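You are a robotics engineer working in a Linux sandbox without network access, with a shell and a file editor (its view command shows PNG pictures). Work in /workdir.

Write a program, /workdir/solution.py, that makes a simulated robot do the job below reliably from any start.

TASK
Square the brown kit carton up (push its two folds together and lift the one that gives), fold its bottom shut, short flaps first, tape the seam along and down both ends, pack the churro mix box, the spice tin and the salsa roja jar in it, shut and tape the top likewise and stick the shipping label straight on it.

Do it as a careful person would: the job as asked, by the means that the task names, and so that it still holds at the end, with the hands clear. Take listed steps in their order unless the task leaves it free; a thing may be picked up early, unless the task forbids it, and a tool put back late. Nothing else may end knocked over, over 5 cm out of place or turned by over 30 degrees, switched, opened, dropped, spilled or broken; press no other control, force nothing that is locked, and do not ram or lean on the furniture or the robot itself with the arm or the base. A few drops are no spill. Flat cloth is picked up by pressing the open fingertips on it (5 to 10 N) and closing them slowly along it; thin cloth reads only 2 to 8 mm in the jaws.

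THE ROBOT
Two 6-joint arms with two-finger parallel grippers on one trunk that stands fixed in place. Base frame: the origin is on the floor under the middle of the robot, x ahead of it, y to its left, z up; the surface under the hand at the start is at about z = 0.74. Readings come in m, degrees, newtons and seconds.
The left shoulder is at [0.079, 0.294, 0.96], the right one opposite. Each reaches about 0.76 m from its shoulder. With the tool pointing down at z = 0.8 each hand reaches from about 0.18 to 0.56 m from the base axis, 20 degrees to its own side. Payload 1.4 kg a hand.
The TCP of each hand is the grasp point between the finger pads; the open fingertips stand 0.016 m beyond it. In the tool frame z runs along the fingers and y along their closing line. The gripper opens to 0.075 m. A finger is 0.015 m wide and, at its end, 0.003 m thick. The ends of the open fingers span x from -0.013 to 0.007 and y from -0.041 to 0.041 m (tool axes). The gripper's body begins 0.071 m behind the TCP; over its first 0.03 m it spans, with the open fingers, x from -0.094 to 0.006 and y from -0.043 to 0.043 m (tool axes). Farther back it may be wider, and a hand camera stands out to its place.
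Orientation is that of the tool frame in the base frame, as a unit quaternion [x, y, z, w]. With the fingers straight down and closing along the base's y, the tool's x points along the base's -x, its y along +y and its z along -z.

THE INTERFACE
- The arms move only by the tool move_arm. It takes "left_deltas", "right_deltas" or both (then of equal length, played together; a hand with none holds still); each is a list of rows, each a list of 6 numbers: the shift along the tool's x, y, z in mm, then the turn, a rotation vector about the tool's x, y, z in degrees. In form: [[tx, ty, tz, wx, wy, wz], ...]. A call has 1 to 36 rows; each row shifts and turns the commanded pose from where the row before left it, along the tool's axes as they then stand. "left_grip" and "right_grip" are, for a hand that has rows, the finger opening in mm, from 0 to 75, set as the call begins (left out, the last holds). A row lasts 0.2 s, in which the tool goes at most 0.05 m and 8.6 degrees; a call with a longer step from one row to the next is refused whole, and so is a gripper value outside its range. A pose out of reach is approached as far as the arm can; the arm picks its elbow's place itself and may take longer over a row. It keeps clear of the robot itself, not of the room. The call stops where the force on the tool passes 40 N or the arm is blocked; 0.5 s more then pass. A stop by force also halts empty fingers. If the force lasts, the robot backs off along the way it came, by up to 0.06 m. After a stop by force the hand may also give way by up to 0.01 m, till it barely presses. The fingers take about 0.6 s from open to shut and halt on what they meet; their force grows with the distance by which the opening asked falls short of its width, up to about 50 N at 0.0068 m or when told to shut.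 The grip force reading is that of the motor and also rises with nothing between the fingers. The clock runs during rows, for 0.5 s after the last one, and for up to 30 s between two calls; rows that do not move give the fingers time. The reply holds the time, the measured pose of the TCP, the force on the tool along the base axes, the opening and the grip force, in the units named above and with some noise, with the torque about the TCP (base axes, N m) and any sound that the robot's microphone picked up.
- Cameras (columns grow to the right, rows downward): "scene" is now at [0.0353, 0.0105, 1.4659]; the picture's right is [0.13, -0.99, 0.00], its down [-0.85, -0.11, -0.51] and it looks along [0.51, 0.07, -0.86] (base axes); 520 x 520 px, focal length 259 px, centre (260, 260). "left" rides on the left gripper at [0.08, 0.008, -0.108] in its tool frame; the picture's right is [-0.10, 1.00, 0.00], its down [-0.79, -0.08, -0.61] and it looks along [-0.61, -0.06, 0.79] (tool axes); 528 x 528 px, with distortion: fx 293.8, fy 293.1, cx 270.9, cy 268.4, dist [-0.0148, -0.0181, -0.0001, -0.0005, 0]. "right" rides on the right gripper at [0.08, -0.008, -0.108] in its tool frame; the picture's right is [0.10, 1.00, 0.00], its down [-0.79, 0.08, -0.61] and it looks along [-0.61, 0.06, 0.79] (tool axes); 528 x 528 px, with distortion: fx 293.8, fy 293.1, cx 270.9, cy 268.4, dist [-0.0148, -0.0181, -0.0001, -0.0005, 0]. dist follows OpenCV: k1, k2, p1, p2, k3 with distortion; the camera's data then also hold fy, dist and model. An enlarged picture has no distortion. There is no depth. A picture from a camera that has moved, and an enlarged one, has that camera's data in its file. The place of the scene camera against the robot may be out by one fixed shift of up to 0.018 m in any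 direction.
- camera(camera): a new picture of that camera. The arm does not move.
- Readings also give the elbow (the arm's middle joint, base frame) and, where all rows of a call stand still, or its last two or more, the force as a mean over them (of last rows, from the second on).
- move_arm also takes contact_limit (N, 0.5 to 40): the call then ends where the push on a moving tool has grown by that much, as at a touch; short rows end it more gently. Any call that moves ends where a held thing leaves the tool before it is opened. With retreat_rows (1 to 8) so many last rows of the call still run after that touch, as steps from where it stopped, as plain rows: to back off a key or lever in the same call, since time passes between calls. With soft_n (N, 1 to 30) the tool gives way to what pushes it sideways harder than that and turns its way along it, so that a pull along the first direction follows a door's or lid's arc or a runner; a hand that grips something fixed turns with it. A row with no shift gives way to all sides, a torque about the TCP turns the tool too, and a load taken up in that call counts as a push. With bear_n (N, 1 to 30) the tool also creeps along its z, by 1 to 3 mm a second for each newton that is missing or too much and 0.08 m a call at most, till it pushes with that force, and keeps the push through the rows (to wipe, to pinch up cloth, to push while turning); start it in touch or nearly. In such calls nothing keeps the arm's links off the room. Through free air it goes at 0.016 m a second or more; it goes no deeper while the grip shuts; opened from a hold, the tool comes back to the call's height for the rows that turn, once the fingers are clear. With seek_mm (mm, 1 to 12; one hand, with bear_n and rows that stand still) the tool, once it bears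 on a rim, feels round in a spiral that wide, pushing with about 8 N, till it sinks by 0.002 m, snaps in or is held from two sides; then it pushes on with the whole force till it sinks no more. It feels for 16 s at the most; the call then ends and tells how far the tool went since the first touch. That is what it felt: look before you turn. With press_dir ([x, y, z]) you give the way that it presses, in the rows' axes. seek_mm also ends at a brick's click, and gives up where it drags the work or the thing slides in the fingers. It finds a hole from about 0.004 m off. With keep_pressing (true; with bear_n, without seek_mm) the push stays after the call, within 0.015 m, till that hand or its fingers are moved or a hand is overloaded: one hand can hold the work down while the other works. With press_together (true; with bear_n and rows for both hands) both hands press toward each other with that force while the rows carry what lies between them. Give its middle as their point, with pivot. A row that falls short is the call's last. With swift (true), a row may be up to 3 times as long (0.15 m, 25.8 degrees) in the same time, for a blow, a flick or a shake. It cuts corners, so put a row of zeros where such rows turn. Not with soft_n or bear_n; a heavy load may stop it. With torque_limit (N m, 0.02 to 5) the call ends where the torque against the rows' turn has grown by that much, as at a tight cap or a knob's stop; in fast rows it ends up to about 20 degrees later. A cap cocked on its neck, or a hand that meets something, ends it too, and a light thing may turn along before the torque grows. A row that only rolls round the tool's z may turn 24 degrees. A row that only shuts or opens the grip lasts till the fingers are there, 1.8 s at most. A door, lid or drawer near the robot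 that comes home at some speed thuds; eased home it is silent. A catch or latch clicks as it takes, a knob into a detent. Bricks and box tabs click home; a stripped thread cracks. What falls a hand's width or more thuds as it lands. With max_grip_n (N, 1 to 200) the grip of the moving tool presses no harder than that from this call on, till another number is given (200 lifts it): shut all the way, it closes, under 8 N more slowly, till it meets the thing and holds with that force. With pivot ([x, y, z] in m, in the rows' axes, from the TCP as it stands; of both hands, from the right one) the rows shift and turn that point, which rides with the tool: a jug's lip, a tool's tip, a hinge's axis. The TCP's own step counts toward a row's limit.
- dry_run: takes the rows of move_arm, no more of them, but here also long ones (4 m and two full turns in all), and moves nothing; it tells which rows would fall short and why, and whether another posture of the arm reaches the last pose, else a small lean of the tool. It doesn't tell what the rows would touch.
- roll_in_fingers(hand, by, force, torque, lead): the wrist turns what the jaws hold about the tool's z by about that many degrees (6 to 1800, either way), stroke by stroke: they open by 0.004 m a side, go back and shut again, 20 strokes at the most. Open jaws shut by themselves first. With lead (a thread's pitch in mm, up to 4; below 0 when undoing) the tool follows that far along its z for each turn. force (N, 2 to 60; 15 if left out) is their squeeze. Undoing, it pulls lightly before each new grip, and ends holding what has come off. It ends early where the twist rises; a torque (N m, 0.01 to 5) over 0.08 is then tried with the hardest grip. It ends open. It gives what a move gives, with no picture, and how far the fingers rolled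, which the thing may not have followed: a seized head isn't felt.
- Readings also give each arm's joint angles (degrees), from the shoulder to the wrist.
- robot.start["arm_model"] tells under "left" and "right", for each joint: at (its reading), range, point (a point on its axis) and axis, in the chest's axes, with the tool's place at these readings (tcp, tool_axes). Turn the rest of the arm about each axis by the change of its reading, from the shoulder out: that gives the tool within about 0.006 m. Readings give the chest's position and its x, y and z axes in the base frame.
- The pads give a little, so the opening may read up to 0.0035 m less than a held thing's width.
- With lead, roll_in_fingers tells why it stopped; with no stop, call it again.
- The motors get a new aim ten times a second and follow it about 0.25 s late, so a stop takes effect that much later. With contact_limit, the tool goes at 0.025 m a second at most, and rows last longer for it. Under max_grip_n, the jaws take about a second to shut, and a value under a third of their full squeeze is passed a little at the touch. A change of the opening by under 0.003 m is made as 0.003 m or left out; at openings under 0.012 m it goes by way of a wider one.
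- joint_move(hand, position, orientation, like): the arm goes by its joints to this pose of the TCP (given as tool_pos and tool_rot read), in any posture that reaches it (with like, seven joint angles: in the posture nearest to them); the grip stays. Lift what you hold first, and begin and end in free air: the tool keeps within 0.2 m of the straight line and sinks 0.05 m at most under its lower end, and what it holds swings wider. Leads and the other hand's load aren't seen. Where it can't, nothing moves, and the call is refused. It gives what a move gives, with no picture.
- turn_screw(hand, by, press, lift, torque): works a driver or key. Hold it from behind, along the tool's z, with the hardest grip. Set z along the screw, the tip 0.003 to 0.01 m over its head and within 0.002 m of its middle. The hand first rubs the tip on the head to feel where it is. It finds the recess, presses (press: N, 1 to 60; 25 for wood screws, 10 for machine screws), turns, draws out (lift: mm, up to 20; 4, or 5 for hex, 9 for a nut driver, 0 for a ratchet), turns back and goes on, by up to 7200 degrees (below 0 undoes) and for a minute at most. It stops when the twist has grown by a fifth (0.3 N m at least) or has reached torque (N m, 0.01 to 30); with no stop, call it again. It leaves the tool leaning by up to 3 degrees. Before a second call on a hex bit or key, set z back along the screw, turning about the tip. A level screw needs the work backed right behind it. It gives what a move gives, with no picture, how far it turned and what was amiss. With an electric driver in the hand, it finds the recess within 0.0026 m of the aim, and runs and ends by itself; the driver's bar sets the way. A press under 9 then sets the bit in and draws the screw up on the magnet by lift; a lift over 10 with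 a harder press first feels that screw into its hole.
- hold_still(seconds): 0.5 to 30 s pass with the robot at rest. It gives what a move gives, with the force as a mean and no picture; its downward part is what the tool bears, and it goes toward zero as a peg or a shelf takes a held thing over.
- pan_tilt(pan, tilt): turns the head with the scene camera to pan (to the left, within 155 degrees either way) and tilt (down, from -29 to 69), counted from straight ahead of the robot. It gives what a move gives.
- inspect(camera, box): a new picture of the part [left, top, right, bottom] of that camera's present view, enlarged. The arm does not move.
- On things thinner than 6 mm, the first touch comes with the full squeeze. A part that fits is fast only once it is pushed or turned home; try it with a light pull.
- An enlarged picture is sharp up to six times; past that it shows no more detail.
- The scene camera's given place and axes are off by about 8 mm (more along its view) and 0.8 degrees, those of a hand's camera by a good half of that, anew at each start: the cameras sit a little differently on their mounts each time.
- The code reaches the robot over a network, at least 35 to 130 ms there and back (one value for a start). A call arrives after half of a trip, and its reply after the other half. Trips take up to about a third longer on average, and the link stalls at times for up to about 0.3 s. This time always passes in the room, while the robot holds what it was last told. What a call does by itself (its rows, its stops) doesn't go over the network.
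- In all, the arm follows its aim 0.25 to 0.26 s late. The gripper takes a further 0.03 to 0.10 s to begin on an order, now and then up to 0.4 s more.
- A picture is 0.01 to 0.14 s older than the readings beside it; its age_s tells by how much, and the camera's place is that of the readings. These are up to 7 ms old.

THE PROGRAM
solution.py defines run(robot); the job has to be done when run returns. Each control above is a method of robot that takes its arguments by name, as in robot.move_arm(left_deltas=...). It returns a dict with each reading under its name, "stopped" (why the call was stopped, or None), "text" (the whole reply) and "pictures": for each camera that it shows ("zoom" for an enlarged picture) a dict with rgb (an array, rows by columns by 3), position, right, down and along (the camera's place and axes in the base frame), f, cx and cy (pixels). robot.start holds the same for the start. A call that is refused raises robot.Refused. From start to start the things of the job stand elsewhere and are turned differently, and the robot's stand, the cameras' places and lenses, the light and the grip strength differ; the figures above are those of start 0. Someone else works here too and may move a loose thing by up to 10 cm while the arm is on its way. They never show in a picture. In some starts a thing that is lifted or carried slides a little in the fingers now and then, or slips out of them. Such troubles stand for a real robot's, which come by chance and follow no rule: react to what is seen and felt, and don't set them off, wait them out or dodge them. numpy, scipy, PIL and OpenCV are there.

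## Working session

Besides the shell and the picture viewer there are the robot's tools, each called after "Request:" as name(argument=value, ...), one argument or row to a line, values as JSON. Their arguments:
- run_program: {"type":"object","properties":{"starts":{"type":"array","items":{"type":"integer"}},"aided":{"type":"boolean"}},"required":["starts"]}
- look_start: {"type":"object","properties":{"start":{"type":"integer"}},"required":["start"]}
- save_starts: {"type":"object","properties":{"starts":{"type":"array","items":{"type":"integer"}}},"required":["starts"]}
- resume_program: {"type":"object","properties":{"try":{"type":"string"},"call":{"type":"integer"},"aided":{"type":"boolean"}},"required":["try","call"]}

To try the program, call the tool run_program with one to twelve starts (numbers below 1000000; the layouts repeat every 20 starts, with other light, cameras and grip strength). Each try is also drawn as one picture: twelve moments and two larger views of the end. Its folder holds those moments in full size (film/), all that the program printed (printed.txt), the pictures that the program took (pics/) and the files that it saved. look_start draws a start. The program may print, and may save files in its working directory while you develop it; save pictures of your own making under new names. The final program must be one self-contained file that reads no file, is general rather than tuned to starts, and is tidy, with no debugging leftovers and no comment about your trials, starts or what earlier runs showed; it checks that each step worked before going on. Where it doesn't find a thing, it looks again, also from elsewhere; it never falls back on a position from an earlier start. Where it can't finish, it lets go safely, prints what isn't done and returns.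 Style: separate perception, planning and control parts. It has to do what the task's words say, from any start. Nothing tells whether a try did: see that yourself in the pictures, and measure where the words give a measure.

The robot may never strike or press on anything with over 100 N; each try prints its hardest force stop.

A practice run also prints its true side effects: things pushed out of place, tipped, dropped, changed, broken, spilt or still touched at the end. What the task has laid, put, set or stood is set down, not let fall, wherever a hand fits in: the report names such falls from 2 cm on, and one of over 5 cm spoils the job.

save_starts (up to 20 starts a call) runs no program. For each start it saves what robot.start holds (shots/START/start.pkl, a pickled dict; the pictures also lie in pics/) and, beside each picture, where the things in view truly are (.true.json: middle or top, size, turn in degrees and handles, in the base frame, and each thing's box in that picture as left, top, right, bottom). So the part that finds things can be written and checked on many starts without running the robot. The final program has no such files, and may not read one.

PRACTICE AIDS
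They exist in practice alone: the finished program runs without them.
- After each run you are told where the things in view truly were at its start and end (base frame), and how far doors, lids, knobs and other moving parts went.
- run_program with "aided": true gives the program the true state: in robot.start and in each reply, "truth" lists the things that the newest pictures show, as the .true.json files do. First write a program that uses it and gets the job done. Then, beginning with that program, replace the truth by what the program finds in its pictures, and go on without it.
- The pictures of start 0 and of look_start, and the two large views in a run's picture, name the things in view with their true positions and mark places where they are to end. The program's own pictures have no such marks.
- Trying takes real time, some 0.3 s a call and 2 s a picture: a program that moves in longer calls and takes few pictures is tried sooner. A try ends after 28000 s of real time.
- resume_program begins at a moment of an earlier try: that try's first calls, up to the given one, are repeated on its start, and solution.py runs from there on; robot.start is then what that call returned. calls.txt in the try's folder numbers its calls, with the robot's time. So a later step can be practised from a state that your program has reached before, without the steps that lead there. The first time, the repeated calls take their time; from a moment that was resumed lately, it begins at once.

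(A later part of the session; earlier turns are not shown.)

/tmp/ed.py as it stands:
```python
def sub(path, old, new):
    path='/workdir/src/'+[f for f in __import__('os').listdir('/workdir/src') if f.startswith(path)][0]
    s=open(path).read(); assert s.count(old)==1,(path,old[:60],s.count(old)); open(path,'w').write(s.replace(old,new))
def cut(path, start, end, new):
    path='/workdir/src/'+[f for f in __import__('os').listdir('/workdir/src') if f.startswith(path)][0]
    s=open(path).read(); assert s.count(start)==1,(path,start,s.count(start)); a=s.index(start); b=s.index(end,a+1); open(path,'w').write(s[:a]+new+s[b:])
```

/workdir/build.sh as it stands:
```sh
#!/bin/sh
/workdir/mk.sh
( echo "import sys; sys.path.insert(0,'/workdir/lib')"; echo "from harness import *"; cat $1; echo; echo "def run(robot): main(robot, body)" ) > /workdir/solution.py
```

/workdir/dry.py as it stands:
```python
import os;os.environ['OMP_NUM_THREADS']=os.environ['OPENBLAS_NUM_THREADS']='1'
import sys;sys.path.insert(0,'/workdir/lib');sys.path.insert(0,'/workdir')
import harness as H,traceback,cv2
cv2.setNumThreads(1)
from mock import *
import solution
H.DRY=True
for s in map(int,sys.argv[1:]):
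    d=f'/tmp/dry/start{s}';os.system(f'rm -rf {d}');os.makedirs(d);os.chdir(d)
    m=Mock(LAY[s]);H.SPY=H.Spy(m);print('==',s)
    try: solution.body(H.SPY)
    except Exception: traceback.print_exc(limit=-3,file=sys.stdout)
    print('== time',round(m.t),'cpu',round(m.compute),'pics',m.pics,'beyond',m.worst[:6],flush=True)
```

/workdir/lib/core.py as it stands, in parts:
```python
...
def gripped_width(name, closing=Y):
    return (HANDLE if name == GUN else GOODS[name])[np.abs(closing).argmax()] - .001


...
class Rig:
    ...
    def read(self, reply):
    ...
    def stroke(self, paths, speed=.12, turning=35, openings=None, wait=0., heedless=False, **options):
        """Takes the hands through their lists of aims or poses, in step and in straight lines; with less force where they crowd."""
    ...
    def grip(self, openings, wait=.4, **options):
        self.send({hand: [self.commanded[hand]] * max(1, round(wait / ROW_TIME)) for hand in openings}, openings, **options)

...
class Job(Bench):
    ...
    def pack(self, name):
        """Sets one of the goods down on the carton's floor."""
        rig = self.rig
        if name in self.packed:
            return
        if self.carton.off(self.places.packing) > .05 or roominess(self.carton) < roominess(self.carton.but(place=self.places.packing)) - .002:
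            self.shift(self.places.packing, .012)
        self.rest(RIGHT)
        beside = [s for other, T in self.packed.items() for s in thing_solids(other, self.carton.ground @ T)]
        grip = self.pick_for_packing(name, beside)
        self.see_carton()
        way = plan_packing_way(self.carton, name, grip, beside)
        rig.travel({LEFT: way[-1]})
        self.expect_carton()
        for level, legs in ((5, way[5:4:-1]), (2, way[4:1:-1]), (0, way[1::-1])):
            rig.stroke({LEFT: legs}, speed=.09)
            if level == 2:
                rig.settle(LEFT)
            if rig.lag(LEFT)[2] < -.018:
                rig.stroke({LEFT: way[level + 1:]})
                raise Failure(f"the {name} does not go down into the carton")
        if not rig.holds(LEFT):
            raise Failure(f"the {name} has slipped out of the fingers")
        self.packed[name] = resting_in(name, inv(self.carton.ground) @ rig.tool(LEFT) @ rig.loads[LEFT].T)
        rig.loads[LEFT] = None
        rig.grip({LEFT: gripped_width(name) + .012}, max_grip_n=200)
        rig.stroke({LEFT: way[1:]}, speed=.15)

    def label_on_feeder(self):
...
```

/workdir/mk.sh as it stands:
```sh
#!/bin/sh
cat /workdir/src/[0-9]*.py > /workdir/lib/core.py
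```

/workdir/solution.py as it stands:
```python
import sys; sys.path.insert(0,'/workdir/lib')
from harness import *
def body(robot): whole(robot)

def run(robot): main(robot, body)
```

```bash
cd /workdir; sleep 100; cat /tmp/dd.out; tail -qn2 /tmp/d{0,3,5,8,11,18}.txt | cut -c1-200; ps aux | grep dry.py | head
```

```text
== 0
[424 748s]  confirm label False [579 175 -97] None
== time 801 cpu 185 pics 87 beyond []
== 3
[450 776s]  confirm label False [534 81 -70] None
== time 829 cpu 181 pics 94 beyond []
== 5
[277 460s]  confirm salsa False [484 249 7] None
[474 759s]  confirm label False [702 5 -63] None
== time 815 cpu 141 pics 99 beyond []
== 8
[264 504s]  confirm spice False [463 204 -91] None
[456 798s]  confirm label False [589 -50 -89] None
== time 852 cpu 208 pics 95 beyond []
== 11
[433 738s]  confirm label False [645 31 -74] None
== time 790 cpu 173 pics 89 beyond []
KeyError: 18
[455 798s] DONE 10 putting the tape gun back
== time 801 cpu 185 pics 87 beyond []
[481 826s] DONE 10 putting the tape gun back
== time 829 cpu 181 pics 94 beyond []
[505 808s] DONE 10 putting the tape gun back
== time 815 cpu 141 pics 99 beyond []
[487 848s] DONE 10 putting the tape gun back
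== time 852 cpu 208 pics 95 beyond []
[464 786s] DONE 10 putting the tape gun back
== time 790 cpu 173 pics 89 beyond []
           ~~~^^^
KeyError: 18
agent    16115  0.0  0.0   4320  2656 ?        S    16:20   0:00 grep dry.py
```

```bash
cd /workdir; cat > /tmp/e4.py <<'E'
exec(open('/tmp/ed.py').read())
sub('80','''        for level, legs in ((5, way[5:4:-1]), (2, way[4:1:-1]), (0, way[1::-1])):''','''        for level, legs in ((5, way[5:4:-1]), (2, way[4:1:-1]), (0, [*way[1::-1], Aim(way[0], -1.5 * Z)])):''')
sub('80','''        rig.loads[LEFT] = None
        rig.grip({LEFT: gripped_width(name) + .012}, max_grip_n=200)
''','''        rig.loads[LEFT] = None
        rig.stroke({LEFT: way[:1]})
        rig.grip({LEFT: gripped_width(name) + .012}, max_grip_n=200)
''')
E
python /tmp/e4.py; ./build.sh dev/full.py; cat dev/full.py; python -c "import sys; sys.path.insert(0,'lib'); import core"; rm -rf /tmp/src_065; cp -r src /tmp/src_065; df -h /workdir | tail -1
```

```text
def body(robot): whole(robot)
/dev/vda        252G   11G   71G  13% /
```

```bash
cd /workdir; cat > /tmp/e5.py <<'E'
exec(open('/tmp/ed.py').read())
sub('80','''        rig.stroke({LEFT: way[:1]})
''','')
E
python /tmp/e5.py; ./build.sh dev/full.py; python -c "import sys; sys.path.insert(0,'lib'); import core"; rm -rf /tmp/src_065; cp -r src /tmp/src_065
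```

```text
(no output)
```

Request:
run_program(
  starts=[23,5,31,38,28,7,19,34,36,21,22,37],
  aided=true,
)

```text
start 23: the program ran to its end; ended at 897 s after 569 calls; force stops 0; side effects: none; picture: runs/065_start23/film.png
truly, at the start (base frame, m): brown kit carton middle [0.384, -0.143, 0.742], turned -61.0 degrees; churro mix box middle [0.39, 0.071, 0.759], turned -128.0 degrees; brown kit carton inside top [0.345, -0.165, 0.818], turned -61.0 degrees; spice tin middle [0.27, 0.038, 0.756], turned 11.0 degrees; salsa roja jar middle [0.428, 0.231, 0.76], turned -170.0 degrees; shipping label middle [0.536, 0.081, 0.815], turned -70.0 degrees; brown kit carton left bottom flap middle [0.293, -0.153, 0.748], turned to 0.0 degrees (shut 90.0, open 0.0); brown kit carton left wall middle [0.367, -0.112, 0.748], turned to 2.0 degrees (shut 90.0, open 0.0); brown kit carton front bottom flap middle [0.307, -0.186, 0.742], turned to 0.0 degrees (shut 90.0, open 0.0); brown kit carton back bottom flap middle [0.379, -0.317, 0.751], turned to 0.0 degrees (shut 90.0, open 0.0); brown kit carton back wall middle [0.457, -0.274, 0.751], turned to 178.0 degrees (shut 90.0, open 0.0); brown kit carton left top flap middle [0.442, -0.071, 0.748], turned to 0.0 degrees (shut 90.0, open 0.0); brown kit carton front top flap middle [0.462, -0.1, 0.742], turned to 0.0 degrees (shut 90.0, open 0.0); brown kit carton back top flap middle [0.535, -0.231, 0.751], turned to 0.0 degrees (shut 90.0, open 0.0); label feeder middle [0.56, 0.09, 0.777], turned -70.0 degrees; carton leaflet middle [0.766, -0.307, 0.873], turned -94.0 degrees
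truly, at the end (base frame, m): brown kit carton middle [0.534, -0.164, 0.792], turned -76.0 degrees; shipping label middle [0.419, -0.192, 0.845], turned -165.0 degrees; folded teal t-shirt middle [0.426, 0.638, 0.791], turned -90.0 degrees; folded teal t-shirt middle [0.428, 0.645, 0.771], turned -89.0 degrees; folded teal t-shirt middle [0.416, 0.639, 0.75], turned -91.0 degrees; red tape gun middle [0.472, -0.619, 0.769], turned -14.0 degrees; brown kit carton right top flap middle [0.476, -0.257, 0.839], turned to 90.0 degrees (shut 90.0, open 0.0); brown kit carton right wall middle [0.487, -0.294, 0.792], turned to 87.5 degrees (shut 90.0, open 0.0); brown kit carton back top flap middle [0.423, -0.198, 0.843], turned to 90.3 degrees (shut 90.0, open 0.0); brown kit carton back wall middle [0.386, -0.207, 0.792], turned to 92.5 degrees (shut 90.0, open 0.0)
truly, parts that move: brown kit carton left bottom flap turns from 90 (shut) to 0 (open) degrees: 0 at the start, -1.2 to 147.9 on the way, 89.7 at the end; brown kit carton left wall turns from 90 (shut) to 0 (open) degrees: 2 at the start, 2 to 135 on the way, 87.5 at the end; brown kit carton front bottom flap turns from 90 (shut) to 0 (open) degrees: 0 at the start, -0.4 to 90.4 on the way, 90 at the end; brown kit carton back bottom flap turns from 90 (shut) to 0 (open) degrees: 0 at the start, -11.1 to 90.5 on the way, 90 at the end; brown kit carton back wall turns from 90 (shut) to 0 (open) degrees: 178 at the start, 45 to 178 on the way, 92.5 at the end; brown kit carton left top flap turns from 90 (shut) to 0 (open) degrees: 0 at the start, -1.5 to 154.7 on the way, 92.6 at the end; brown kit carton front top flap turns from 90 (shut) to 0 (open) degrees: 0 at the start, -10.9 to 90.4 on the way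, 90.3 at the end; brown kit carton back top flap turns from 90 (shut) to 0 (open) degrees: 0 at the start, -1.7 to 90.4 on the way, 90.3 at the end

start 5: the program ran to its end; ended at 856 s after 550 calls; force stops 0; side effects: none; picture: runs/065_start5/film.png
truly, at the start (base frame, m): brown kit carton middle [0.519, -0.215, 0.742], turned -65.0 degrees; churro mix box middle [0.548, 0.012, 0.759], turned -87.0 degrees; brown kit carton inside top [0.479, -0.234, 0.818], turned -65.0 degrees; spice tin middle [0.464, 0.018, 0.756], turned 96.0 degrees; salsa roja jar middle [0.495, 0.112, 0.76], turned -10.0 degrees; shipping label middle [0.707, 0.005, 0.815], turned -63.0 degrees; brown kit carton left bottom flap middle [0.427, -0.22, 0.748], turned to 0.0 degrees (shut 90.0, open 0.0); brown kit carton front bottom flap middle [0.439, -0.253, 0.742], turned to 0.0 degrees (shut 90.0, open 0.0); brown kit carton left wall middle [0.504, -0.184, 0.748], turned to 2.0 degrees (shut 90.0, open 0.0); brown kit carton back bottom flap middle [0.503, -0.389, 0.751], turned to 0.0 degrees (shut 90.0, open 0.0); brown kit carton back wall middle [0.583, -0.351, 0.751], turned to 178.0 degrees (shut 90.0, open 0.0); folded teal t-shirt middle [0.576, 0.588, 0.791], turned -90.0 degrees; brown kit carton left top flap middle [0.581, -0.147, 0.748], turned to 0.0 degrees (shut 90.0, open 0.0); folded teal t-shirt middle [0.578, 0.595, 0.771], turned -89.0 degrees; brown kit carton front top flap middle [0.599, -0.177, 0.742], turned to 0.0 degrees (shut 90.0, open 0.0); folded teal t-shirt middle [0.566, 0.589, 0.75], turned -91.0 degrees
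truly, at the end (base frame, m): brown kit carton middle [0.548, -0.165, 0.792], turned -77.0 degrees; shipping label middle [0.433, -0.188, 0.845], turned -168.0 degrees; brown kit carton right top flap middle [0.49, -0.258, 0.839], turned to 90.0 degrees (shut 90.0, open 0.0); folded teal t-shirt middle [0.576, 0.588, 0.791], turned -90.0 degrees; brown kit carton right wall middle [0.5, -0.295, 0.792], turned to 87.5 degrees (shut 90.0, open 0.0); brown kit carton back top flap middle [0.437, -0.198, 0.843], turned to 90.3 degrees (shut 90.0, open 0.0); brown kit carton back wall middle [0.4, -0.207, 0.792], turned to 92.5 degrees (shut 90.0, open 0.0)
truly, parts that move: brown kit carton left bottom flap turns from 90 (shut) to 0 (open) degrees: 0 at the start, -1.1 to 152.4 on the way, 89.7 at the end; brown kit carton front bottom flap turns from 90 (shut) to 0 (open) degrees: 0 at the start, -0.1 to 90.4 on the way, 90 at the end; brown kit carton left wall turns from 90 (shut) to 0 (open) degrees: 2 at the start, 2 to 135 on the way, 87.5 at the end; brown kit carton back bottom flap turns from 90 (shut) to 0 (open) degrees: 0 at the start, -9.4 to 90.4 on the way, 90 at the end; brown kit carton back wall turns from 90 (shut) to 0 (open) degrees: 178 at the start, 45 to 178 on the way, 92.5 at the end; brown kit carton left top flap turns from 90 (shut) to 0 (open) degrees: 0 at the start, -1.3 to 153.7 on the way, 92.6 at the end; brown kit carton front top flap turns from 90 (shut) to 0 (open) degrees: 0 at the start, -10.8 to 90.4 on the way, 90.3 at the end; brown kit carton back top flap turns from 90 (shut) to 0 (open) degrees: 0 at the start, -5.5 to 90.3 on the way, 90.3 at the end

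start 31: the program ran to its end; ended at 647 s after 470 calls; force stops 6, the hardest at 40 N; side effects: none; picture: runs/065_start31/film.png
truly, at the start (base frame, m): churro mix box middle [0.493, 0.223, 0.759], turned -29.0 degrees; brown kit carton inside top [0.474, -0.186, 0.818], turned -106.0 degrees; spice tin middle [0.515, 0.047, 0.756], turned -58.0 degrees; salsa roja jar middle [0.389, -0.048, 0.76], turned -86.0 degrees; shipping label middle [0.648, 0.03, 0.815], turned -74.0 degrees; brown kit carton front bottom flap middle [0.432, -0.174, 0.742], turned to 0.0 degrees (shut 90.0, open 0.0); brown kit carton back bottom flap middle [0.391, -0.318, 0.751], turned to 0.0 degrees (shut 90.0, open 0.0); brown kit carton left bottom flap middle [0.445, -0.141, 0.748], turned to 0.0 degrees (shut 90.0, open 0.0); brown kit carton back wall middle [0.477, -0.342, 0.751], turned to 178.0 degrees (shut 90.0, open 0.0); brown kit carton left wall middle [0.527, -0.164, 0.748], turned to 2.0 degrees (shut 90.0, open 0.0); brown kit carton front top flap middle [0.603, -0.221, 0.742], turned to 0.0 degrees (shut 90.0, open 0.0); brown kit carton back top flap middle [0.563, -0.366, 0.751], turned to 0.0 degrees (shut 90.0, open 0.0); brown kit carton left top flap middle [0.608, -0.186, 0.748], turned to 0.0 degrees (shut 90.0, open 0.0); label feeder middle [0.673, 0.038, 0.777], turned -74.0 degrees
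truly, at the end (base frame, m): brown kit carton middle [0.386, -0.137, 0.866], turned -87.0 degrees; churro mix box middle [0.493, 0.223, 0.759], turned -29.0 degrees; spice tin middle [0.644, 0.235, 0.756], turned -58.0 degrees; salsa roja jar middle [0.361, 0.252, 0.76], turned 9.0 degrees; shipping label middle [0.648, 0.03, 0.815], turned -74.0 degrees; folded teal t-shirt middle [0.526, 0.588, 0.791], turned -90.0 degrees; brown kit carton right bottom flap middle [0.468, -0.209, 0.913], turned to 90.4 degrees (shut 90.0, open 0.0); folded teal t-shirt middle [0.528, 0.595, 0.771], turned -89.0 degrees; folded teal t-shirt middle [0.516, 0.589, 0.75], turned -91.0 degrees; brown kit carton front bottom flap middle [0.416, -0.135, 0.94], turned to 53.3 degrees (shut 90.0, open 0.0); brown kit carton right top flap middle [0.469, -0.248, 0.782], turned to 0.0 degrees (shut 90.0, open 0.0); red tape gun middle [0.566, -0.573, 0.769], turned 3.0 degrees
truly, parts that move: brown kit carton front bottom flap turns from 90 (shut) to 0 (open) degrees: 0 at the start, -1.7 to 90.4 on the way, 53.3 at the end; brown kit carton back bottom flap turns from 90 (shut) to 0 (open) degrees: 0 at the start, -9.8 to 90.4 on the way, 53.2 at the end; brown kit carton left bottom flap turns from 90 (shut) to 0 (open) degrees: 0 at the start, -1.6 to 154.1 on the way, 91.9 at the end; brown kit carton back wall turns from 90 (shut) to 0 (open) degrees: 178 at the start, 45 to 178 on the way, 92.6 at the end; brown kit carton left wall turns from 90 (shut) to 0 (open) degrees: 2 at the start, 2 to 135 on the way, 87.4 at the end; brown kit carton front top flap turns from 90 (shut) to 0 (open) degrees: 0 at the start, -0.3 to 11.8 on the way, 0.5 at the end; brown kit carton back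 top flap turns from 90 (shut) to 0 (open) degrees: 0 at the start, -2.3 to 3.2 on the way, 0.9 at the end; brown kit carton left top flap turns from 90 (shut) to 0 (open) degrees: 0 at the start, 0 to 5.4 on the way, 1 at the end

start 38: the program ran to its end; ended at 1217 s after 612 calls; force stops 0; side effects: none; picture: runs/065_start38/film.png
truly, at the start (base frame, m): brown kit carton middle [0.513, -0.236, 0.742], turned -89.0 degrees; churro mix box middle [0.471, 0.006, 0.759], turned -125.0 degrees; brown kit carton inside top [0.469, -0.237, 0.818], turned -89.0 degrees; spice tin middle [0.329, -0.042, 0.756], turned -69.0 degrees; salsa roja jar middle [0.477, 0.128, 0.76], turned 176.0 degrees; shipping label middle [0.619, 0.025, 0.815], turned -70.0 degrees; brown kit carton left bottom flap middle [0.427, -0.203, 0.748], turned to 0.0 degrees (shut 90.0, open 0.0); brown kit carton front bottom flap middle [0.424, -0.238, 0.742], turned to 0.0 degrees (shut 90.0, open 0.0); brown kit carton back bottom flap middle [0.428, -0.388, 0.751], turned to 0.0 degrees (shut 90.0, open 0.0); folded teal t-shirt middle [0.476, 0.588, 0.791], turned -90.0 degrees; brown kit carton left wall middle [0.512, -0.201, 0.748], turned to 2.0 degrees (shut 90.0, open 0.0); folded teal t-shirt middle [0.478, 0.595, 0.771], turned -89.0 degrees; folded teal t-shirt middle [0.466, 0.589, 0.75], turned -91.0 degrees; brown kit carton back wall middle [0.517, -0.386, 0.751], turned to 178.0 degrees (shut 90.0, open 0.0); brown kit carton left top flap middle [0.597, -0.199, 0.748], turned to 0.0 degrees (shut 90.0, open 0.0); brown kit carton front top flap middle [0.602, -0.234, 0.742], turned to 0.0 degrees (shut 90.0, open 0.0)
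truly, at the end (base frame, m): brown kit carton middle [0.527, -0.136, 0.792], turned -89.0 degrees; shipping label middle [0.619, 0.025, 0.815], turned -70.0 degrees; folded teal t-shirt middle [0.476, 0.588, 0.791], turned -90.0 degrees; folded teal t-shirt middle [0.478, 0.595, 0.771], turned -89.0 degrees; folded teal t-shirt middle [0.466, 0.589, 0.75], turned -91.0 degrees; red tape gun middle [0.472, -0.668, 0.769], turned 24.0 degrees; brown kit carton right top flap middle [0.451, -0.215, 0.839], turned to 90.0 degrees (shut 90.0, open 0.0); brown kit carton right wall middle [0.453, -0.253, 0.792], turned to 87.5 degrees (shut 90.0, open 0.0)
truly, parts that move: brown kit carton left bottom flap turns from 90 (shut) to 0 (open) degrees: 0 at the start, -1.6 to 149.7 on the way, 89.7 at the end; brown kit carton front bottom flap turns from 90 (shut) to 0 (open) degrees: 0 at the start, -1.8 to 90.4 on the way, 90 at the end; brown kit carton back bottom flap turns from 90 (shut) to 0 (open) degrees: 0 at the start, -11.5 to 90.5 on the way, 90 at the end; brown kit carton left wall turns from 90 (shut) to 0 (open) degrees: 2 at the start, 2 to 135 on the way, 87.5 at the end; brown kit carton back wall turns from 90 (shut) to 0 (open) degrees: 178 at the start, 45 to 178 on the way, 92.5 at the end; brown kit carton left top flap turns from 90 (shut) to 0 (open) degrees: 0 at the start, -0.8 to 147.1 on the way, 90 at the end; brown kit carton front top flap turns from 90 (shut) to 0 (open) degrees: 0 at the start, -9 to 90.3 on the way, 90.3 at the end; brown kit carton back top flap turns from 90 (shut) to 0 (open) degrees: 0 at the start, -1.8 to 90.3 on the way, 90.3 at the end

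start 28: the program ran to its end; ended at 1100 s after 705 calls; force stops 0; side effects: none; picture: runs/065_start28/film.png
truly, at the start (base frame, m): churro mix box middle [0.463, -0.071, 0.759], turned 16.0 degrees; brown kit carton inside top [0.47, -0.25, 0.818], turned -91.0 degrees; spice tin middle [0.481, 0.07, 0.756], turned -80.0 degrees; salsa roja jar middle [0.322, -0.052, 0.76], turned 94.0 degrees; shipping label middle [0.595, -0.052, 0.815], turned -89.0 degrees; folded teal t-shirt middle [0.476, 0.538, 0.791], turned -90.0 degrees; folded teal t-shirt middle [0.478, 0.545, 0.771], turned -89.0 degrees; folded teal t-shirt middle [0.466, 0.539, 0.75], turned -91.0 degrees; brown kit carton front bottom flap middle [0.426, -0.25, 0.742], turned to 0.0 degrees (shut 90.0, open 0.0); brown kit carton left bottom flap middle [0.43, -0.215, 0.748], turned to 0.0 degrees (shut 90.0, open 0.0); brown kit carton back bottom flap middle [0.424, -0.399, 0.751], turned to 0.0 degrees (shut 90.0, open 0.0); brown kit carton left wall middle [0.515, -0.215, 0.748], turned to 2.0 degrees (shut 90.0, open 0.0); brown kit carton back wall middle [0.513, -0.4, 0.751], turned to 178.0 degrees (shut 90.0, open 0.0); brown kit carton left top flap middle [0.6, -0.216, 0.748], turned to 0.0 degrees (shut 90.0, open 0.0); brown kit carton front top flap middle [0.603, -0.251, 0.742], turned to 0.0 degrees (shut 90.0, open 0.0); brown kit carton back top flap middle [0.602, -0.401, 0.751], turned to 0.0 degrees (shut 90.0, open 0.0)
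truly, at the end (base frame, m): brown kit carton middle [0.524, -0.219, 0.792], turned -77.0 degrees; shipping label middle [0.411, -0.244, 0.845], turned -168.0 degrees; folded teal t-shirt middle [0.476, 0.538, 0.791], turned -90.0 degrees; folded teal t-shirt middle [0.478, 0.545, 0.771], turned -89.0 degrees; brown kit carton right top flap middle [0.465, -0.31, 0.839], turned to 90.0 degrees (shut 90.0, open 0.0); folded teal t-shirt middle [0.466, 0.539, 0.75], turned -91.0 degrees; red tape gun middle [0.442, -0.674, 0.769], turned 31.0 degrees; brown kit carton back top flap middle [0.412, -0.249, 0.843], turned to 90.3 degrees (shut 90.0, open 0.0); brown kit carton back wall middle [0.375, -0.257, 0.792], turned to 91.6 degrees (shut 90.0, open 0.0); brown kit carton right wall middle [0.474, -0.347, 0.792], turned to 88.4 degrees (shut 90.0, open 0.0); brown kit carton front top flap middle [0.487, -0.228, 0.843], turned to 90.2 degrees (shut 90.0, open 0.0)
truly, parts that move: brown kit carton front bottom flap turns from 90 (shut) to 0 (open) degrees: 0 at the start, -0.5 to 90.5 on the way, 90 at the end; brown kit carton left bottom flap turns from 90 (shut) to 0 (open) degrees: 0 at the start, -1.1 to 153.7 on the way, 89.7 at the end; brown kit carton back bottom flap turns from 90 (shut) to 0 (open) degrees: 0 at the start, -11.9 to 90.6 on the way, 90 at the end; brown kit carton left wall turns from 90 (shut) to 0 (open) degrees: 2 at the start, 2 to 135 on the way, 88.4 at the end; brown kit carton back wall turns from 90 (shut) to 0 (open) degrees: 178 at the start, 45 to 178 on the way, 91.6 at the end; brown kit carton left top flap turns from 90 (shut) to 0 (open) degrees: 0 at the start, -1.2 to 145.6 on the way, 90.1 at the end; brown kit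 carton front top flap turns from 90 (shut) to 0 (open) degrees: 0 at the start, -12.1 to 90.3 on the way, 90.2 at the end; brown kit carton back top flap turns from 90 (shut) to 0 (open) degrees: 0 at the start, -6.7 to 90.3 on the way, 90.3 at the end

start 7: the program ran to its end; ended at 957 s after 558 calls; force stops 0; side effects: none; picture: runs/065_start7/film.png
truly, at the start (base frame, m): brown kit carton middle [0.433, -0.083, 0.742], turned -72.0 degrees; churro mix box middle [0.374, 0.121, 0.759], turned -42.0 degrees; brown kit carton inside top [0.391, -0.097, 0.818], turned -72.0 degrees; spice tin middle [0.496, 0.271, 0.756], turned 59.0 degrees; salsa roja jar middle [0.507, 0.117, 0.76], turned -73.0 degrees; shipping label middle [0.626, 0.145, 0.815], turned -116.0 degrees; brown kit carton front bottom flap middle [0.349, -0.111, 0.742], turned to 0.0 degrees (shut 90.0, open 0.0); brown kit carton back bottom flap middle [0.395, -0.253, 0.751], turned to 0.0 degrees (shut 90.0, open 0.0); brown kit carton left bottom flap middle [0.342, -0.076, 0.748], turned to 0.0 degrees (shut 90.0, open 0.0); brown kit carton back wall middle [0.48, -0.226, 0.751], turned to 178.0 degrees (shut 90.0, open 0.0); brown kit carton left wall middle [0.423, -0.05, 0.748], turned to 2.0 degrees (shut 90.0, open 0.0); brown kit carton front top flap middle [0.518, -0.056, 0.742], turned to 0.0 degrees (shut 90.0, open 0.0); brown kit carton left top flap middle [0.503, -0.024, 0.748], turned to 0.0 degrees (shut 90.0, open 0.0); brown kit carton back top flap middle [0.564, -0.198, 0.751], turned to 0.0 degrees (shut 90.0, open 0.0); red tape gun middle [0.49, -0.447, 0.769], turned 20.0 degrees; label feeder middle [0.649, 0.134, 0.777],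 turned -116.0 degrees
truly, at the end (base frame, m): brown kit carton middle [0.524, -0.126, 0.792], turned -88.0 degrees; shipping label middle [0.409, -0.135, 0.845], turned -178.0 degrees; red tape gun middle [0.483, -0.446, 0.769], turned 20.0 degrees; folded teal t-shirt middle [0.476, 0.738, 0.791], turned -90.0 degrees; folded teal t-shirt middle [0.466, 0.739, 0.75], turned -91.0 degrees; brown kit carton right wall middle [0.451, -0.244, 0.792], turned to 87.5 degrees (shut 90.0, open 0.0); brown kit carton right top flap middle [0.448, -0.206, 0.839], turned to 90.0 degrees (shut 90.0, open 0.0)
truly, parts that move: brown kit carton front bottom flap turns from 90 (shut) to 0 (open) degrees: 0 at the start, -1 to 90.3 on the way, 90 at the end; brown kit carton back bottom flap turns from 90 (shut) to 0 (open) degrees: 0 at the start, -11.1 to 90.3 on the way, 90 at the end; brown kit carton left bottom flap turns from 90 (shut) to 0 (open) degrees: 0 at the start, -1.4 to 151.9 on the way, 89.7 at the end; brown kit carton back wall turns from 90 (shut) to 0 (open) degrees: 178 at the start, 45 to 178 on the way, 92.5 at the end; brown kit carton left wall turns from 90 (shut) to 0 (open) degrees: 2 at the start, 2 to 135 on the way, 87.5 at the end; brown kit carton front top flap turns from 90 (shut) to 0 (open) degrees: 0 at the start, -10.9 to 90.4 on the way, 90.2 at the end; brown kit carton left top flap turns from 90 (shut) to 0 (open) degrees: 0 at the start, -1.1 to 153.6 on the way, 92.2 at the end; brown kit carton back top flap turns from 90 (shut) to 0 (open) degrees: 0 at the start, -1.4 to 90.4 on the way, 90.3 at the end

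start 19: the program ran to its end; ended at 107 s after 53 calls; force stops 0; side effects: none; picture: runs/065_start19/film.png
truly, at the start (base frame, m): brown kit carton middle [0.433, -0.093, 0.742], turned -79.0 degrees; churro mix box middle [0.362, 0.206, 0.759], turned 82.0 degrees; brown kit carton inside top [0.389, -0.102, 0.818], turned -79.0 degrees; spice tin middle [0.42, 0.36, 0.756], turned -111.0 degrees; salsa roja jar middle [0.578, 0.046, 0.76], turned -90.0 degrees; shipping label middle [0.558, 0.185, 0.815], turned -77.0 degrees; brown kit carton left bottom flap middle [0.343, -0.075, 0.748], turned to 0.0 degrees (shut 90.0, open 0.0); brown kit carton front bottom flap middle [0.346, -0.11, 0.742], turned to 0.0 degrees (shut 90.0, open 0.0); brown kit carton left wall middle [0.427, -0.059, 0.748], turned to 2.0 degrees (shut 90.0, open 0.0); brown kit carton back bottom flap middle [0.374, -0.257, 0.751], turned to 0.0 degrees (shut 90.0, open 0.0); brown kit carton back wall middle [0.461, -0.241, 0.751], turned to 178.0 degrees (shut 90.0, open 0.0); brown kit carton left top flap middle [0.51, -0.043, 0.748], turned to 0.0 degrees (shut 90.0, open 0.0); label feeder middle [0.584, 0.191, 0.777], turned -77.0 degrees; brown kit carton front top flap middle [0.52, -0.077, 0.742], turned to 0.0 degrees (shut 90.0, open 0.0); brown kit carton back top flap middle [0.548, -0.224, 0.751], turned to 0.0 degrees (shut 90.0, open 0.0)
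truly, at the end (base frame, m): brown kit carton middle [0.433, -0.093, 0.742], turned -79.0 degrees; churro mix box middle [0.362, 0.206, 0.759], turned 82.0 degrees; brown kit carton inside top [0.389, -0.102, 0.818], turned -79.0 degrees; spice tin middle [0.42, 0.36, 0.756], turned -111.0 degrees; salsa roja jar middle [0.583, 0.178, 0.836], turned -62.0 degrees; shipping label middle [0.558, 0.185, 0.815], turned -77.0 degrees; red tape gun middle [0.465, -0.493, 0.769], turned 3.0 degrees; folded teal t-shirt middle [0.426, 0.738, 0.791], turned -90.0 degrees; folded teal t-shirt middle [0.428, 0.745, 0.771], turned -89.0 degrees; brown kit carton right bottom flap middle [0.384, -0.291, 0.744], turned to -0.0 degrees (shut 90.0, open 0.0); folded teal t-shirt middle [0.416, 0.739, 0.75], turned -91.0 degrees; brown kit carton back bottom flap middle [0.374, -0.257, 0.751], turned to 0.0 degrees (shut 90.0, open 0.0)
truly, parts that move: brown kit carton left bottom flap turns from 90 (shut) to 0 (open) degrees: 0 at the start, 0 to 0 on the way, 0 at the end; brown kit carton front bottom flap turns from 90 (shut) to 0 (open) degrees: 0 at the start, 0 to 0 on the way, 0 at the end; brown kit carton left wall turns from 90 (shut) to 0 (open) degrees: 2 at the start, 2 to 2 on the way, 2 at the end; brown kit carton back bottom flap turns from 90 (shut) to 0 (open) degrees: 0 at the start, 0 to 0 on the way, 0 at the end; brown kit carton back wall turns from 90 (shut) to 0 (open) degrees: 178 at the start, 178 to 178 on the way, 178 at the end; brown kit carton left top flap turns from 90 (shut) to 0 (open) degrees: 0 at the start, 0 to 0 on the way, 0 at the end; brown kit carton front top flap turns from 90 (shut) to 0 (open) degrees: 0 at the start, 0 to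 0 on the way, 0 at the end; brown kit carton back top flap turns from 90 (shut) to 0 (open) degrees: 0 at the start, 0 to 0 on the way, 0 at the end

start 34: the program ran to its end; ended at 854 s after 513 calls; force stops 0; side effects: none; picture: runs/065_start34/film.png
truly, at the start (base frame, m): brown kit carton middle [0.493, -0.214, 0.742], turned -102.0 degrees; churro mix box middle [0.503, 0.04, 0.759], turned -87.0 degrees; brown kit carton inside top [0.449, -0.204, 0.818], turned -102.0 degrees; spice tin middle [0.406, -0.012, 0.756], turned 44.0 degrees; salsa roja jar middle [0.563, 0.156, 0.76], turned 148.0 degrees; shipping label middle [0.645, 0.026, 0.815], turned -86.0 degrees; brown kit carton back bottom flap middle [0.374, -0.341, 0.751], turned to 0.0 degrees (shut 90.0, open 0.0); brown kit carton front bottom flap middle [0.406, -0.195, 0.742], turned to 0.0 degrees (shut 90.0, open 0.0); brown kit carton left bottom flap middle [0.417, -0.161, 0.748], turned to 0.0 degrees (shut 90.0, open 0.0); brown kit carton back wall middle [0.461, -0.36, 0.751], turned to 178.0 degrees (shut 90.0, open 0.0); brown kit carton left wall middle [0.5, -0.179, 0.748], turned to 2.0 degrees (shut 90.0, open 0.0); brown kit carton back top flap middle [0.548, -0.379, 0.751], turned to 0.0 degrees (shut 90.0, open 0.0); brown kit carton front top flap middle [0.58, -0.233, 0.742], turned to 0.0 degrees (shut 90.0, open 0.0); brown kit carton left top flap middle [0.583, -0.197, 0.748], turned to 0.0 degrees (shut 90.0, open 0.0); folded teal t-shirt middle [0.526, 0.638, 0.791], turned -90.0 degrees; folded teal t-shirt middle [0.528, 0.645, 0.771], turned -89.0 degrees
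truly, at the end (base frame, m): brown kit carton middle [0.524, -0.176, 0.792], turned -79.0 degrees; shipping label middle [0.411, -0.202, 0.845], turned -169.0 degrees; folded teal t-shirt middle [0.526, 0.638, 0.791], turned -90.0 degrees; brown kit carton right top flap middle [0.462, -0.266, 0.839], turned to 90.0 degrees (shut 90.0, open 0.0); folded teal t-shirt middle [0.528, 0.645, 0.771], turned -89.0 degrees; brown kit carton right wall middle [0.471, -0.303, 0.792], turned to 87.8 degrees (shut 90.0, open 0.0); folded teal t-shirt middle [0.516, 0.639, 0.75], turned -91.0 degrees; brown kit carton back top flap middle [0.412, -0.204, 0.843], turned to 90.3 degrees (shut 90.0, open 0.0); brown kit carton back wall middle [0.374, -0.211, 0.792], turned to 92.2 degrees (shut 90.0, open 0.0); red tape gun middle [0.517, -0.638, 0.769], turned -8.0 degrees
truly, parts that move: brown kit carton back bottom flap turns from 90 (shut) to 0 (open) degrees: 0 at the start, -10.4 to 90.5 on the way, 90 at the end; brown kit carton front bottom flap turns from 90 (shut) to 0 (open) degrees: 0 at the start, -0.2 to 90.4 on the way, 90 at the end; brown kit carton left bottom flap turns from 90 (shut) to 0 (open) degrees: 0 at the start, -0.3 to 152.4 on the way, 89.7 at the end; brown kit carton back wall turns from 90 (shut) to 0 (open) degrees: 178 at the start, 45 to 178 on the way, 92.2 at the end; brown kit carton left wall turns from 90 (shut) to 0 (open) degrees: 2 at the start, 2 to 135 on the way, 87.8 at the end; brown kit carton back top flap turns from 90 (shut) to 0 (open) degrees: 0 at the start, -6.8 to 90.3 on the way, 90.3 at the end; brown kit carton front top flap turns from 90 (shut) to 0 (open) degrees: 0 at the start, -11.2 to 90.3 on the way, 90.3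 at the end; brown kit carton left top flap turns from 90 (shut) to 0 (open) degrees: 0 at the start, -0.5 to 150.1 on the way, 90.3 at the end

start 36: the program ran to its end; ended at 775 s after 505 calls; force stops 0; side effects: none; picture: runs/065_start36/film.png
truly, at the start (base frame, m): churro mix box middle [0.439, 0.095, 0.759], turned 136.0 degrees; brown kit carton inside top [0.483, -0.08, 0.818], turned -94.0 degrees; spice tin middle [0.568, 0.252, 0.756], turned -12.0 degrees; salsa roja jar middle [0.424, 0.303, 0.76], turned 141.0 degrees; shipping label middle [0.665, 0.175, 0.815], turned -90.0 degrees; brown kit carton front bottom flap middle [0.439, -0.077, 0.742], turned to 0.0 degrees (shut 90.0, open 0.0); brown kit carton left bottom flap middle [0.445, -0.042, 0.748], turned to 0.0 degrees (shut 90.0, open 0.0); brown kit carton back bottom flap middle [0.429, -0.227, 0.751], turned to 0.0 degrees (shut 90.0, open 0.0); brown kit carton left wall middle [0.53, -0.048, 0.748], turned to 2.0 degrees (shut 90.0, open 0.0); brown kit carton back wall middle [0.518, -0.232, 0.751], turned to 178.0 degrees (shut 90.0, open 0.0); brown kit carton left top flap middle [0.615, -0.053, 0.748], turned to 0.0 degrees (shut 90.0, open 0.0); brown kit carton front top flap middle [0.616, -0.089, 0.742], turned to 0.0 degrees (shut 90.0, open 0.0); brown kit carton back top flap middle [0.606, -0.238, 0.751], turned to 0.0 degrees (shut 90.0, open 0.0); label feeder middle [0.691, 0.175, 0.777], turned -90.0 degrees
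truly, at the end (base frame, m): brown kit carton middle [0.527, -0.139, 0.792], turned -87.0 degrees; shipping label middle [0.416, -0.146, 0.845], turned -176.0 degrees; brown kit carton right wall middle [0.457, -0.258, 0.792], turned to 88.2 degrees (shut 90.0, open 0.0); brown kit carton right top flap middle [0.454, -0.22, 0.839], turned to 90.0 degrees (shut 90.0, open 0.0)
truly, parts that move: brown kit carton front bottom flap turns from 90 (shut) to 0 (open) degrees: 0 at the start, -3.3 to 90.6 on the way, 90 at the end; brown kit carton left bottom flap turns from 90 (shut) to 0 (open) degrees: 0 at the start, -0.9 to 160.5 on the way, 89.7 at the end; brown kit carton back bottom flap turns from 90 (shut) to 0 (open) degrees: 0 at the start, -10.7 to 90.5 on the way, 90 at the end; brown kit carton left wall turns from 90 (shut) to 0 (open) degrees: 2 at the start, 2 to 135 on the way, 88.2 at the end; brown kit carton back wall turns from 90 (shut) to 0 (open) degrees: 178 at the start, 45 to 178 on the way, 91.8 at the end; brown kit carton left top flap turns from 90 (shut) to 0 (open) degrees: 0 at the start, -1.2 to 152.7 on the way, 91.5 at the end; brown kit carton front top flap turns from 90 (shut) to 0 (open) degrees: 0 at the start, -10.8 to 90.4 on the way, 90 at the end; brown kit carton back top flap turns from 90 (shut) to 0 (open) degrees: 0 at the start, -2.7 to 90.4 on the way, 90.3 at the end

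start 21: the program ran to its end; ended at 851 s after 536 calls; force stops 0; side effects: none; picture: runs/065_start21/film.png
truly, at the start (base frame, m): brown kit carton middle [0.501, -0.141, 0.742], turned -88.0 degrees; churro mix box middle [0.502, 0.069, 0.759], turned 76.0 degrees; brown kit carton inside top [0.456, -0.143, 0.818], turned -88.0 degrees; spice tin middle [0.408, 0.051, 0.756], turned -102.0 degrees; salsa roja jar middle [0.453, 0.182, 0.76], turned 157.0 degrees; shipping label middle [0.615, 0.09, 0.815], turned -77.0 degrees; brown kit carton left bottom flap middle [0.415, -0.11, 0.748], turned to 0.0 degrees (shut 90.0, open 0.0); brown kit carton front bottom flap middle [0.412, -0.145, 0.742], turned to 0.0 degrees (shut 90.0, open 0.0); brown kit carton back bottom flap middle [0.418, -0.295, 0.751], turned to 0.0 degrees (shut 90.0, open 0.0); brown kit carton left wall middle [0.5, -0.106, 0.748], turned to 2.0 degrees (shut 90.0, open 0.0); brown kit carton back wall middle [0.507, -0.291, 0.751], turned to 178.0 degrees (shut 90.0, open 0.0); brown kit carton left top flap middle [0.584, -0.103, 0.748], turned to 0.0 degrees (shut 90.0, open 0.0); brown kit carton front top flap middle [0.59, -0.138, 0.742], turned to 0.0 degrees (shut 90.0, open 0.0); brown kit carton back top flap middle [0.596, -0.287, 0.751], turned to 0.0 degrees (shut 90.0, open 0.0); folded teal t-shirt middle [0.526, 0.688, 0.791], turned -90.0 degrees; folded teal t-shirt middle [0.528, 0.695, 0.771], turned -89.0 degrees
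truly, at the end (base frame, m): brown kit carton middle [0.531, -0.127, 0.792], turned -88.0 degrees; shipping label middle [0.41, -0.134, 0.845], turned -178.0 degrees; folded teal t-shirt middle [0.526, 0.688, 0.791], turned -90.0 degrees; brown kit carton right wall middle [0.459, -0.245, 0.792], turned to 87.7 degrees (shut 90.0, open 0.0); brown kit carton right top flap middle [0.456, -0.207, 0.839], turned to 90.0 degrees (shut 90.0, open 0.0); folded teal t-shirt middle [0.528, 0.695, 0.771], turned -89.0 degrees; folded teal t-shirt middle [0.516, 0.689, 0.75], turned -91.0 degrees
truly, parts that move: brown kit carton left bottom flap turns from 90 (shut) to 0 (open) degrees: 0 at the start, -1.6 to 151.3 on the way, 89.7 at the end; brown kit carton front bottom flap turns from 90 (shut) to 0 (open) degrees: 0 at the start, -1.4 to 90.4 on the way, 90 at the end; brown kit carton back bottom flap turns from 90 (shut) to 0 (open) degrees: 0 at the start, -11.7 to 90.4 on the way, 90 at the end; brown kit carton left wall turns from 90 (shut) to 0 (open) degrees: 2 at the start, 2 to 135 on the way, 87.7 at the end; brown kit carton back wall turns from 90 (shut) to 0 (open) degrees: 178 at the start, 45 to 178 on the way, 92.3 at the end; brown kit carton left top flap turns from 90 (shut) to 0 (open) degrees: 0 at the start, -0.3 to 152.6 on the way, 91.7 at the end; brown kit carton front top flap turns from 90 (shut) to 0 (open) degrees: 0 at the start, -11.5 to 90.4 on the way, 90.3 at the end; brown kit carton back top flap turns from 90 (shut) to 0 (open) degrees: 0 at the start, -5.9 to 90.4 on the way, 90.3 at the end

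start 22: the program ran to its end; ended at 1007 s after 682 calls; force stops 0; side effects: none; picture: runs/065_start22/film.png
truly, at the start (base frame, m): brown kit carton middle [0.5, -0.18, 0.742], turned -90.0 degrees; churro mix box middle [0.492, 0.045, 0.759], turned -94.0 degrees; brown kit carton inside top [0.455, -0.18, 0.818], turned -90.0 degrees; spice tin middle [0.384, 0.017, 0.756], turned -20.0 degrees; salsa roja jar middle [0.474, 0.177, 0.76], turned 121.0 degrees; shipping label middle [0.615, 0.075, 0.815], turned -90.0 degrees; brown kit carton left bottom flap middle [0.415, -0.145, 0.748], turned to 0.0 degrees (shut 90.0, open 0.0); brown kit carton front bottom flap middle [0.411, -0.18, 0.742], turned to 0.0 degrees (shut 90.0, open 0.0); brown kit carton back bottom flap middle [0.411, -0.33, 0.751], turned to 0.0 degrees (shut 90.0, open 0.0); brown kit carton left wall middle [0.5, -0.145, 0.748], turned to 2.0 degrees (shut 90.0, open 0.0); brown kit carton back wall middle [0.5, -0.33, 0.751], turned to 178.0 degrees (shut 90.0, open 0.0); folded teal t-shirt middle [0.526, 0.638, 0.791], turned -90.0 degrees; folded teal t-shirt middle [0.528, 0.645, 0.771], turned -89.0 degrees; folded teal t-shirt middle [0.516, 0.639, 0.75], turned -91.0 degrees; brown kit carton left top flap middle [0.585, -0.145, 0.748], turned to 0.0 degrees (shut 90.0, open 0.0); brown kit carton front top flap middle [0.589, -0.18, 0.742], turned to 0.0 degrees (shut 90.0, open 0.0)
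truly, at the end (base frame, m): shipping label middle [0.615, 0.075, 0.815], turned -90.0 degrees; folded teal t-shirt middle [0.509, 0.676, 0.791], turned -102.0 degrees; folded teal t-shirt middle [0.514, 0.663, 0.771], turned -98.0 degrees; red tape gun middle [0.52, -0.587, 0.769], turned 10.0 degrees; folded teal t-shirt middle [0.515, 0.64, 0.75], turned -92.0 degrees
truly, parts that move: brown kit carton left bottom flap turns from 90 (shut) to 0 (open) degrees: 0 at the start, 0 to 152.4 on the way, 89.8 at the end; brown kit carton front bottom flap turns from 90 (shut) to 0 (open) degrees: 0 at the start, -2.9 to 90.4 on the way, 90.1 at the end; brown kit carton back bottom flap turns from 90 (shut) to 0 (open) degrees: 0 at the start, -12.4 to 90.4 on the way, 90.1 at the end; brown kit carton left wall turns from 90 (shut) to 0 (open) degrees: 2 at the start, 2 to 135 on the way, 90.4 at the end; brown kit carton back wall turns from 90 (shut) to 0 (open) degrees: 178 at the start, 45 to 178 on the way, 89.6 at the end; brown kit carton left top flap turns from 90 (shut) to 0 (open) degrees: 0 at the start, -0.1 to 134.4 on the way, 81.8 at the end; brown kit carton front top flap turns from 90 (shut) to 0 (open) degrees: 0 at the start, -12.8 to 28.7 on the way, 22.9 at the end; brown kit carton back top flap turns from 90 (shut) to 0 (open) degrees: 0 at the start, -46.2 to 11.8 on the way, -46.2 at the end

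start 37: the program ran to its end; ended at 828 s after 500 calls; force stops 0; side effects: none; picture: runs/065_start37/film.png
truly, at the start (base frame, m): brown kit carton middle [0.5, -0.03, 0.742], turned -90.0 degrees; churro mix box middle [0.505, 0.356, 0.759], turned 114.0 degrees; brown kit carton inside top [0.455, -0.03, 0.818], turned -90.0 degrees; spice tin middle [0.481, 0.23, 0.756], turned 21.0 degrees; salsa roja jar middle [0.365, 0.351, 0.76], turned 12.0 degrees; shipping label middle [0.615, 0.225, 0.815], turned -90.0 degrees; brown kit carton front bottom flap middle [0.411, -0.03, 0.742], turned to 0.0 degrees (shut 90.0, open 0.0); brown kit carton back bottom flap middle [0.411, -0.18, 0.751], turned to 0.0 degrees (shut 90.0, open 0.0); brown kit carton left bottom flap middle [0.415, 0.005, 0.748], turned to 0.0 degrees (shut 90.0, open 0.0); brown kit carton back wall middle [0.5, -0.18, 0.751], turned to 178.0 degrees (shut 90.0, open 0.0); brown kit carton left wall middle [0.5, 0.005, 0.748], turned to 2.0 degrees (shut 90.0, open 0.0); brown kit carton front top flap middle [0.589, -0.03, 0.742], turned to 0.0 degrees (shut 90.0, open 0.0); brown kit carton left top flap middle [0.585, 0.005, 0.748], turned to 0.0 degrees (shut 90.0, open 0.0); brown kit carton back top flap middle [0.589, -0.18, 0.751], turned to 0.0 degrees (shut 90.0, open 0.0); label feeder middle [0.641, 0.225, 0.777], turned -90.0 degrees
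truly, at the end (base frame, m): brown kit carton middle [0.517, -0.144, 0.792], turned -91.0 degrees; shipping label middle [0.405, -0.143, 0.845], turned 178.0 degrees; brown kit carton right wall middle [0.437, -0.257, 0.792], turned to 87.5 degrees (shut 90.0, open 0.0); brown kit carton right top flap middle [0.437, -0.219, 0.839], turned to 90.0 degrees (shut 90.0, open 0.0); red tape gun middle [0.533, -0.443, 0.769], turned 10.0 degrees
truly, parts that move: brown kit carton front bottom flap turns from 90 (shut) to 0 (open) degrees: 0 at the start, -0.7 to 90.3 on the way, 90 at the end; brown kit carton back bottom flap turns from 90 (shut) to 0 (open) degrees: 0 at the start, -12 to 90.4 on the way, 90 at the end; brown kit carton left bottom flap turns from 90 (shut) to 0 (open) degrees: 0 at the start, -1.1 to 151.2 on the way, 89.7 at the end; brown kit carton back wall turns from 90 (shut) to 0 (open) degrees: 178 at the start, 45 to 178 on the way, 92.5 at the end; brown kit carton left wall turns from 90 (shut) to 0 (open) degrees: 2 at the start, 2 to 135 on the way, 87.5 at the end; brown kit carton front top flap turns from 90 (shut) to 0 (open) degrees: 0 at the start, -10.4 to 90.4 on the way, 90.3 at the end; brown kit carton left top flap turns from 90 (shut) to 0 (open) degrees: 0 at the start, -0.5 to 152.4 on the way, 91.3 at the end; brown kit carton back top flap turns from 90 (shut) to 0 (open) degrees: 0 at the start, -1.4 to 90.3 on the way, 90.3 at the end
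```

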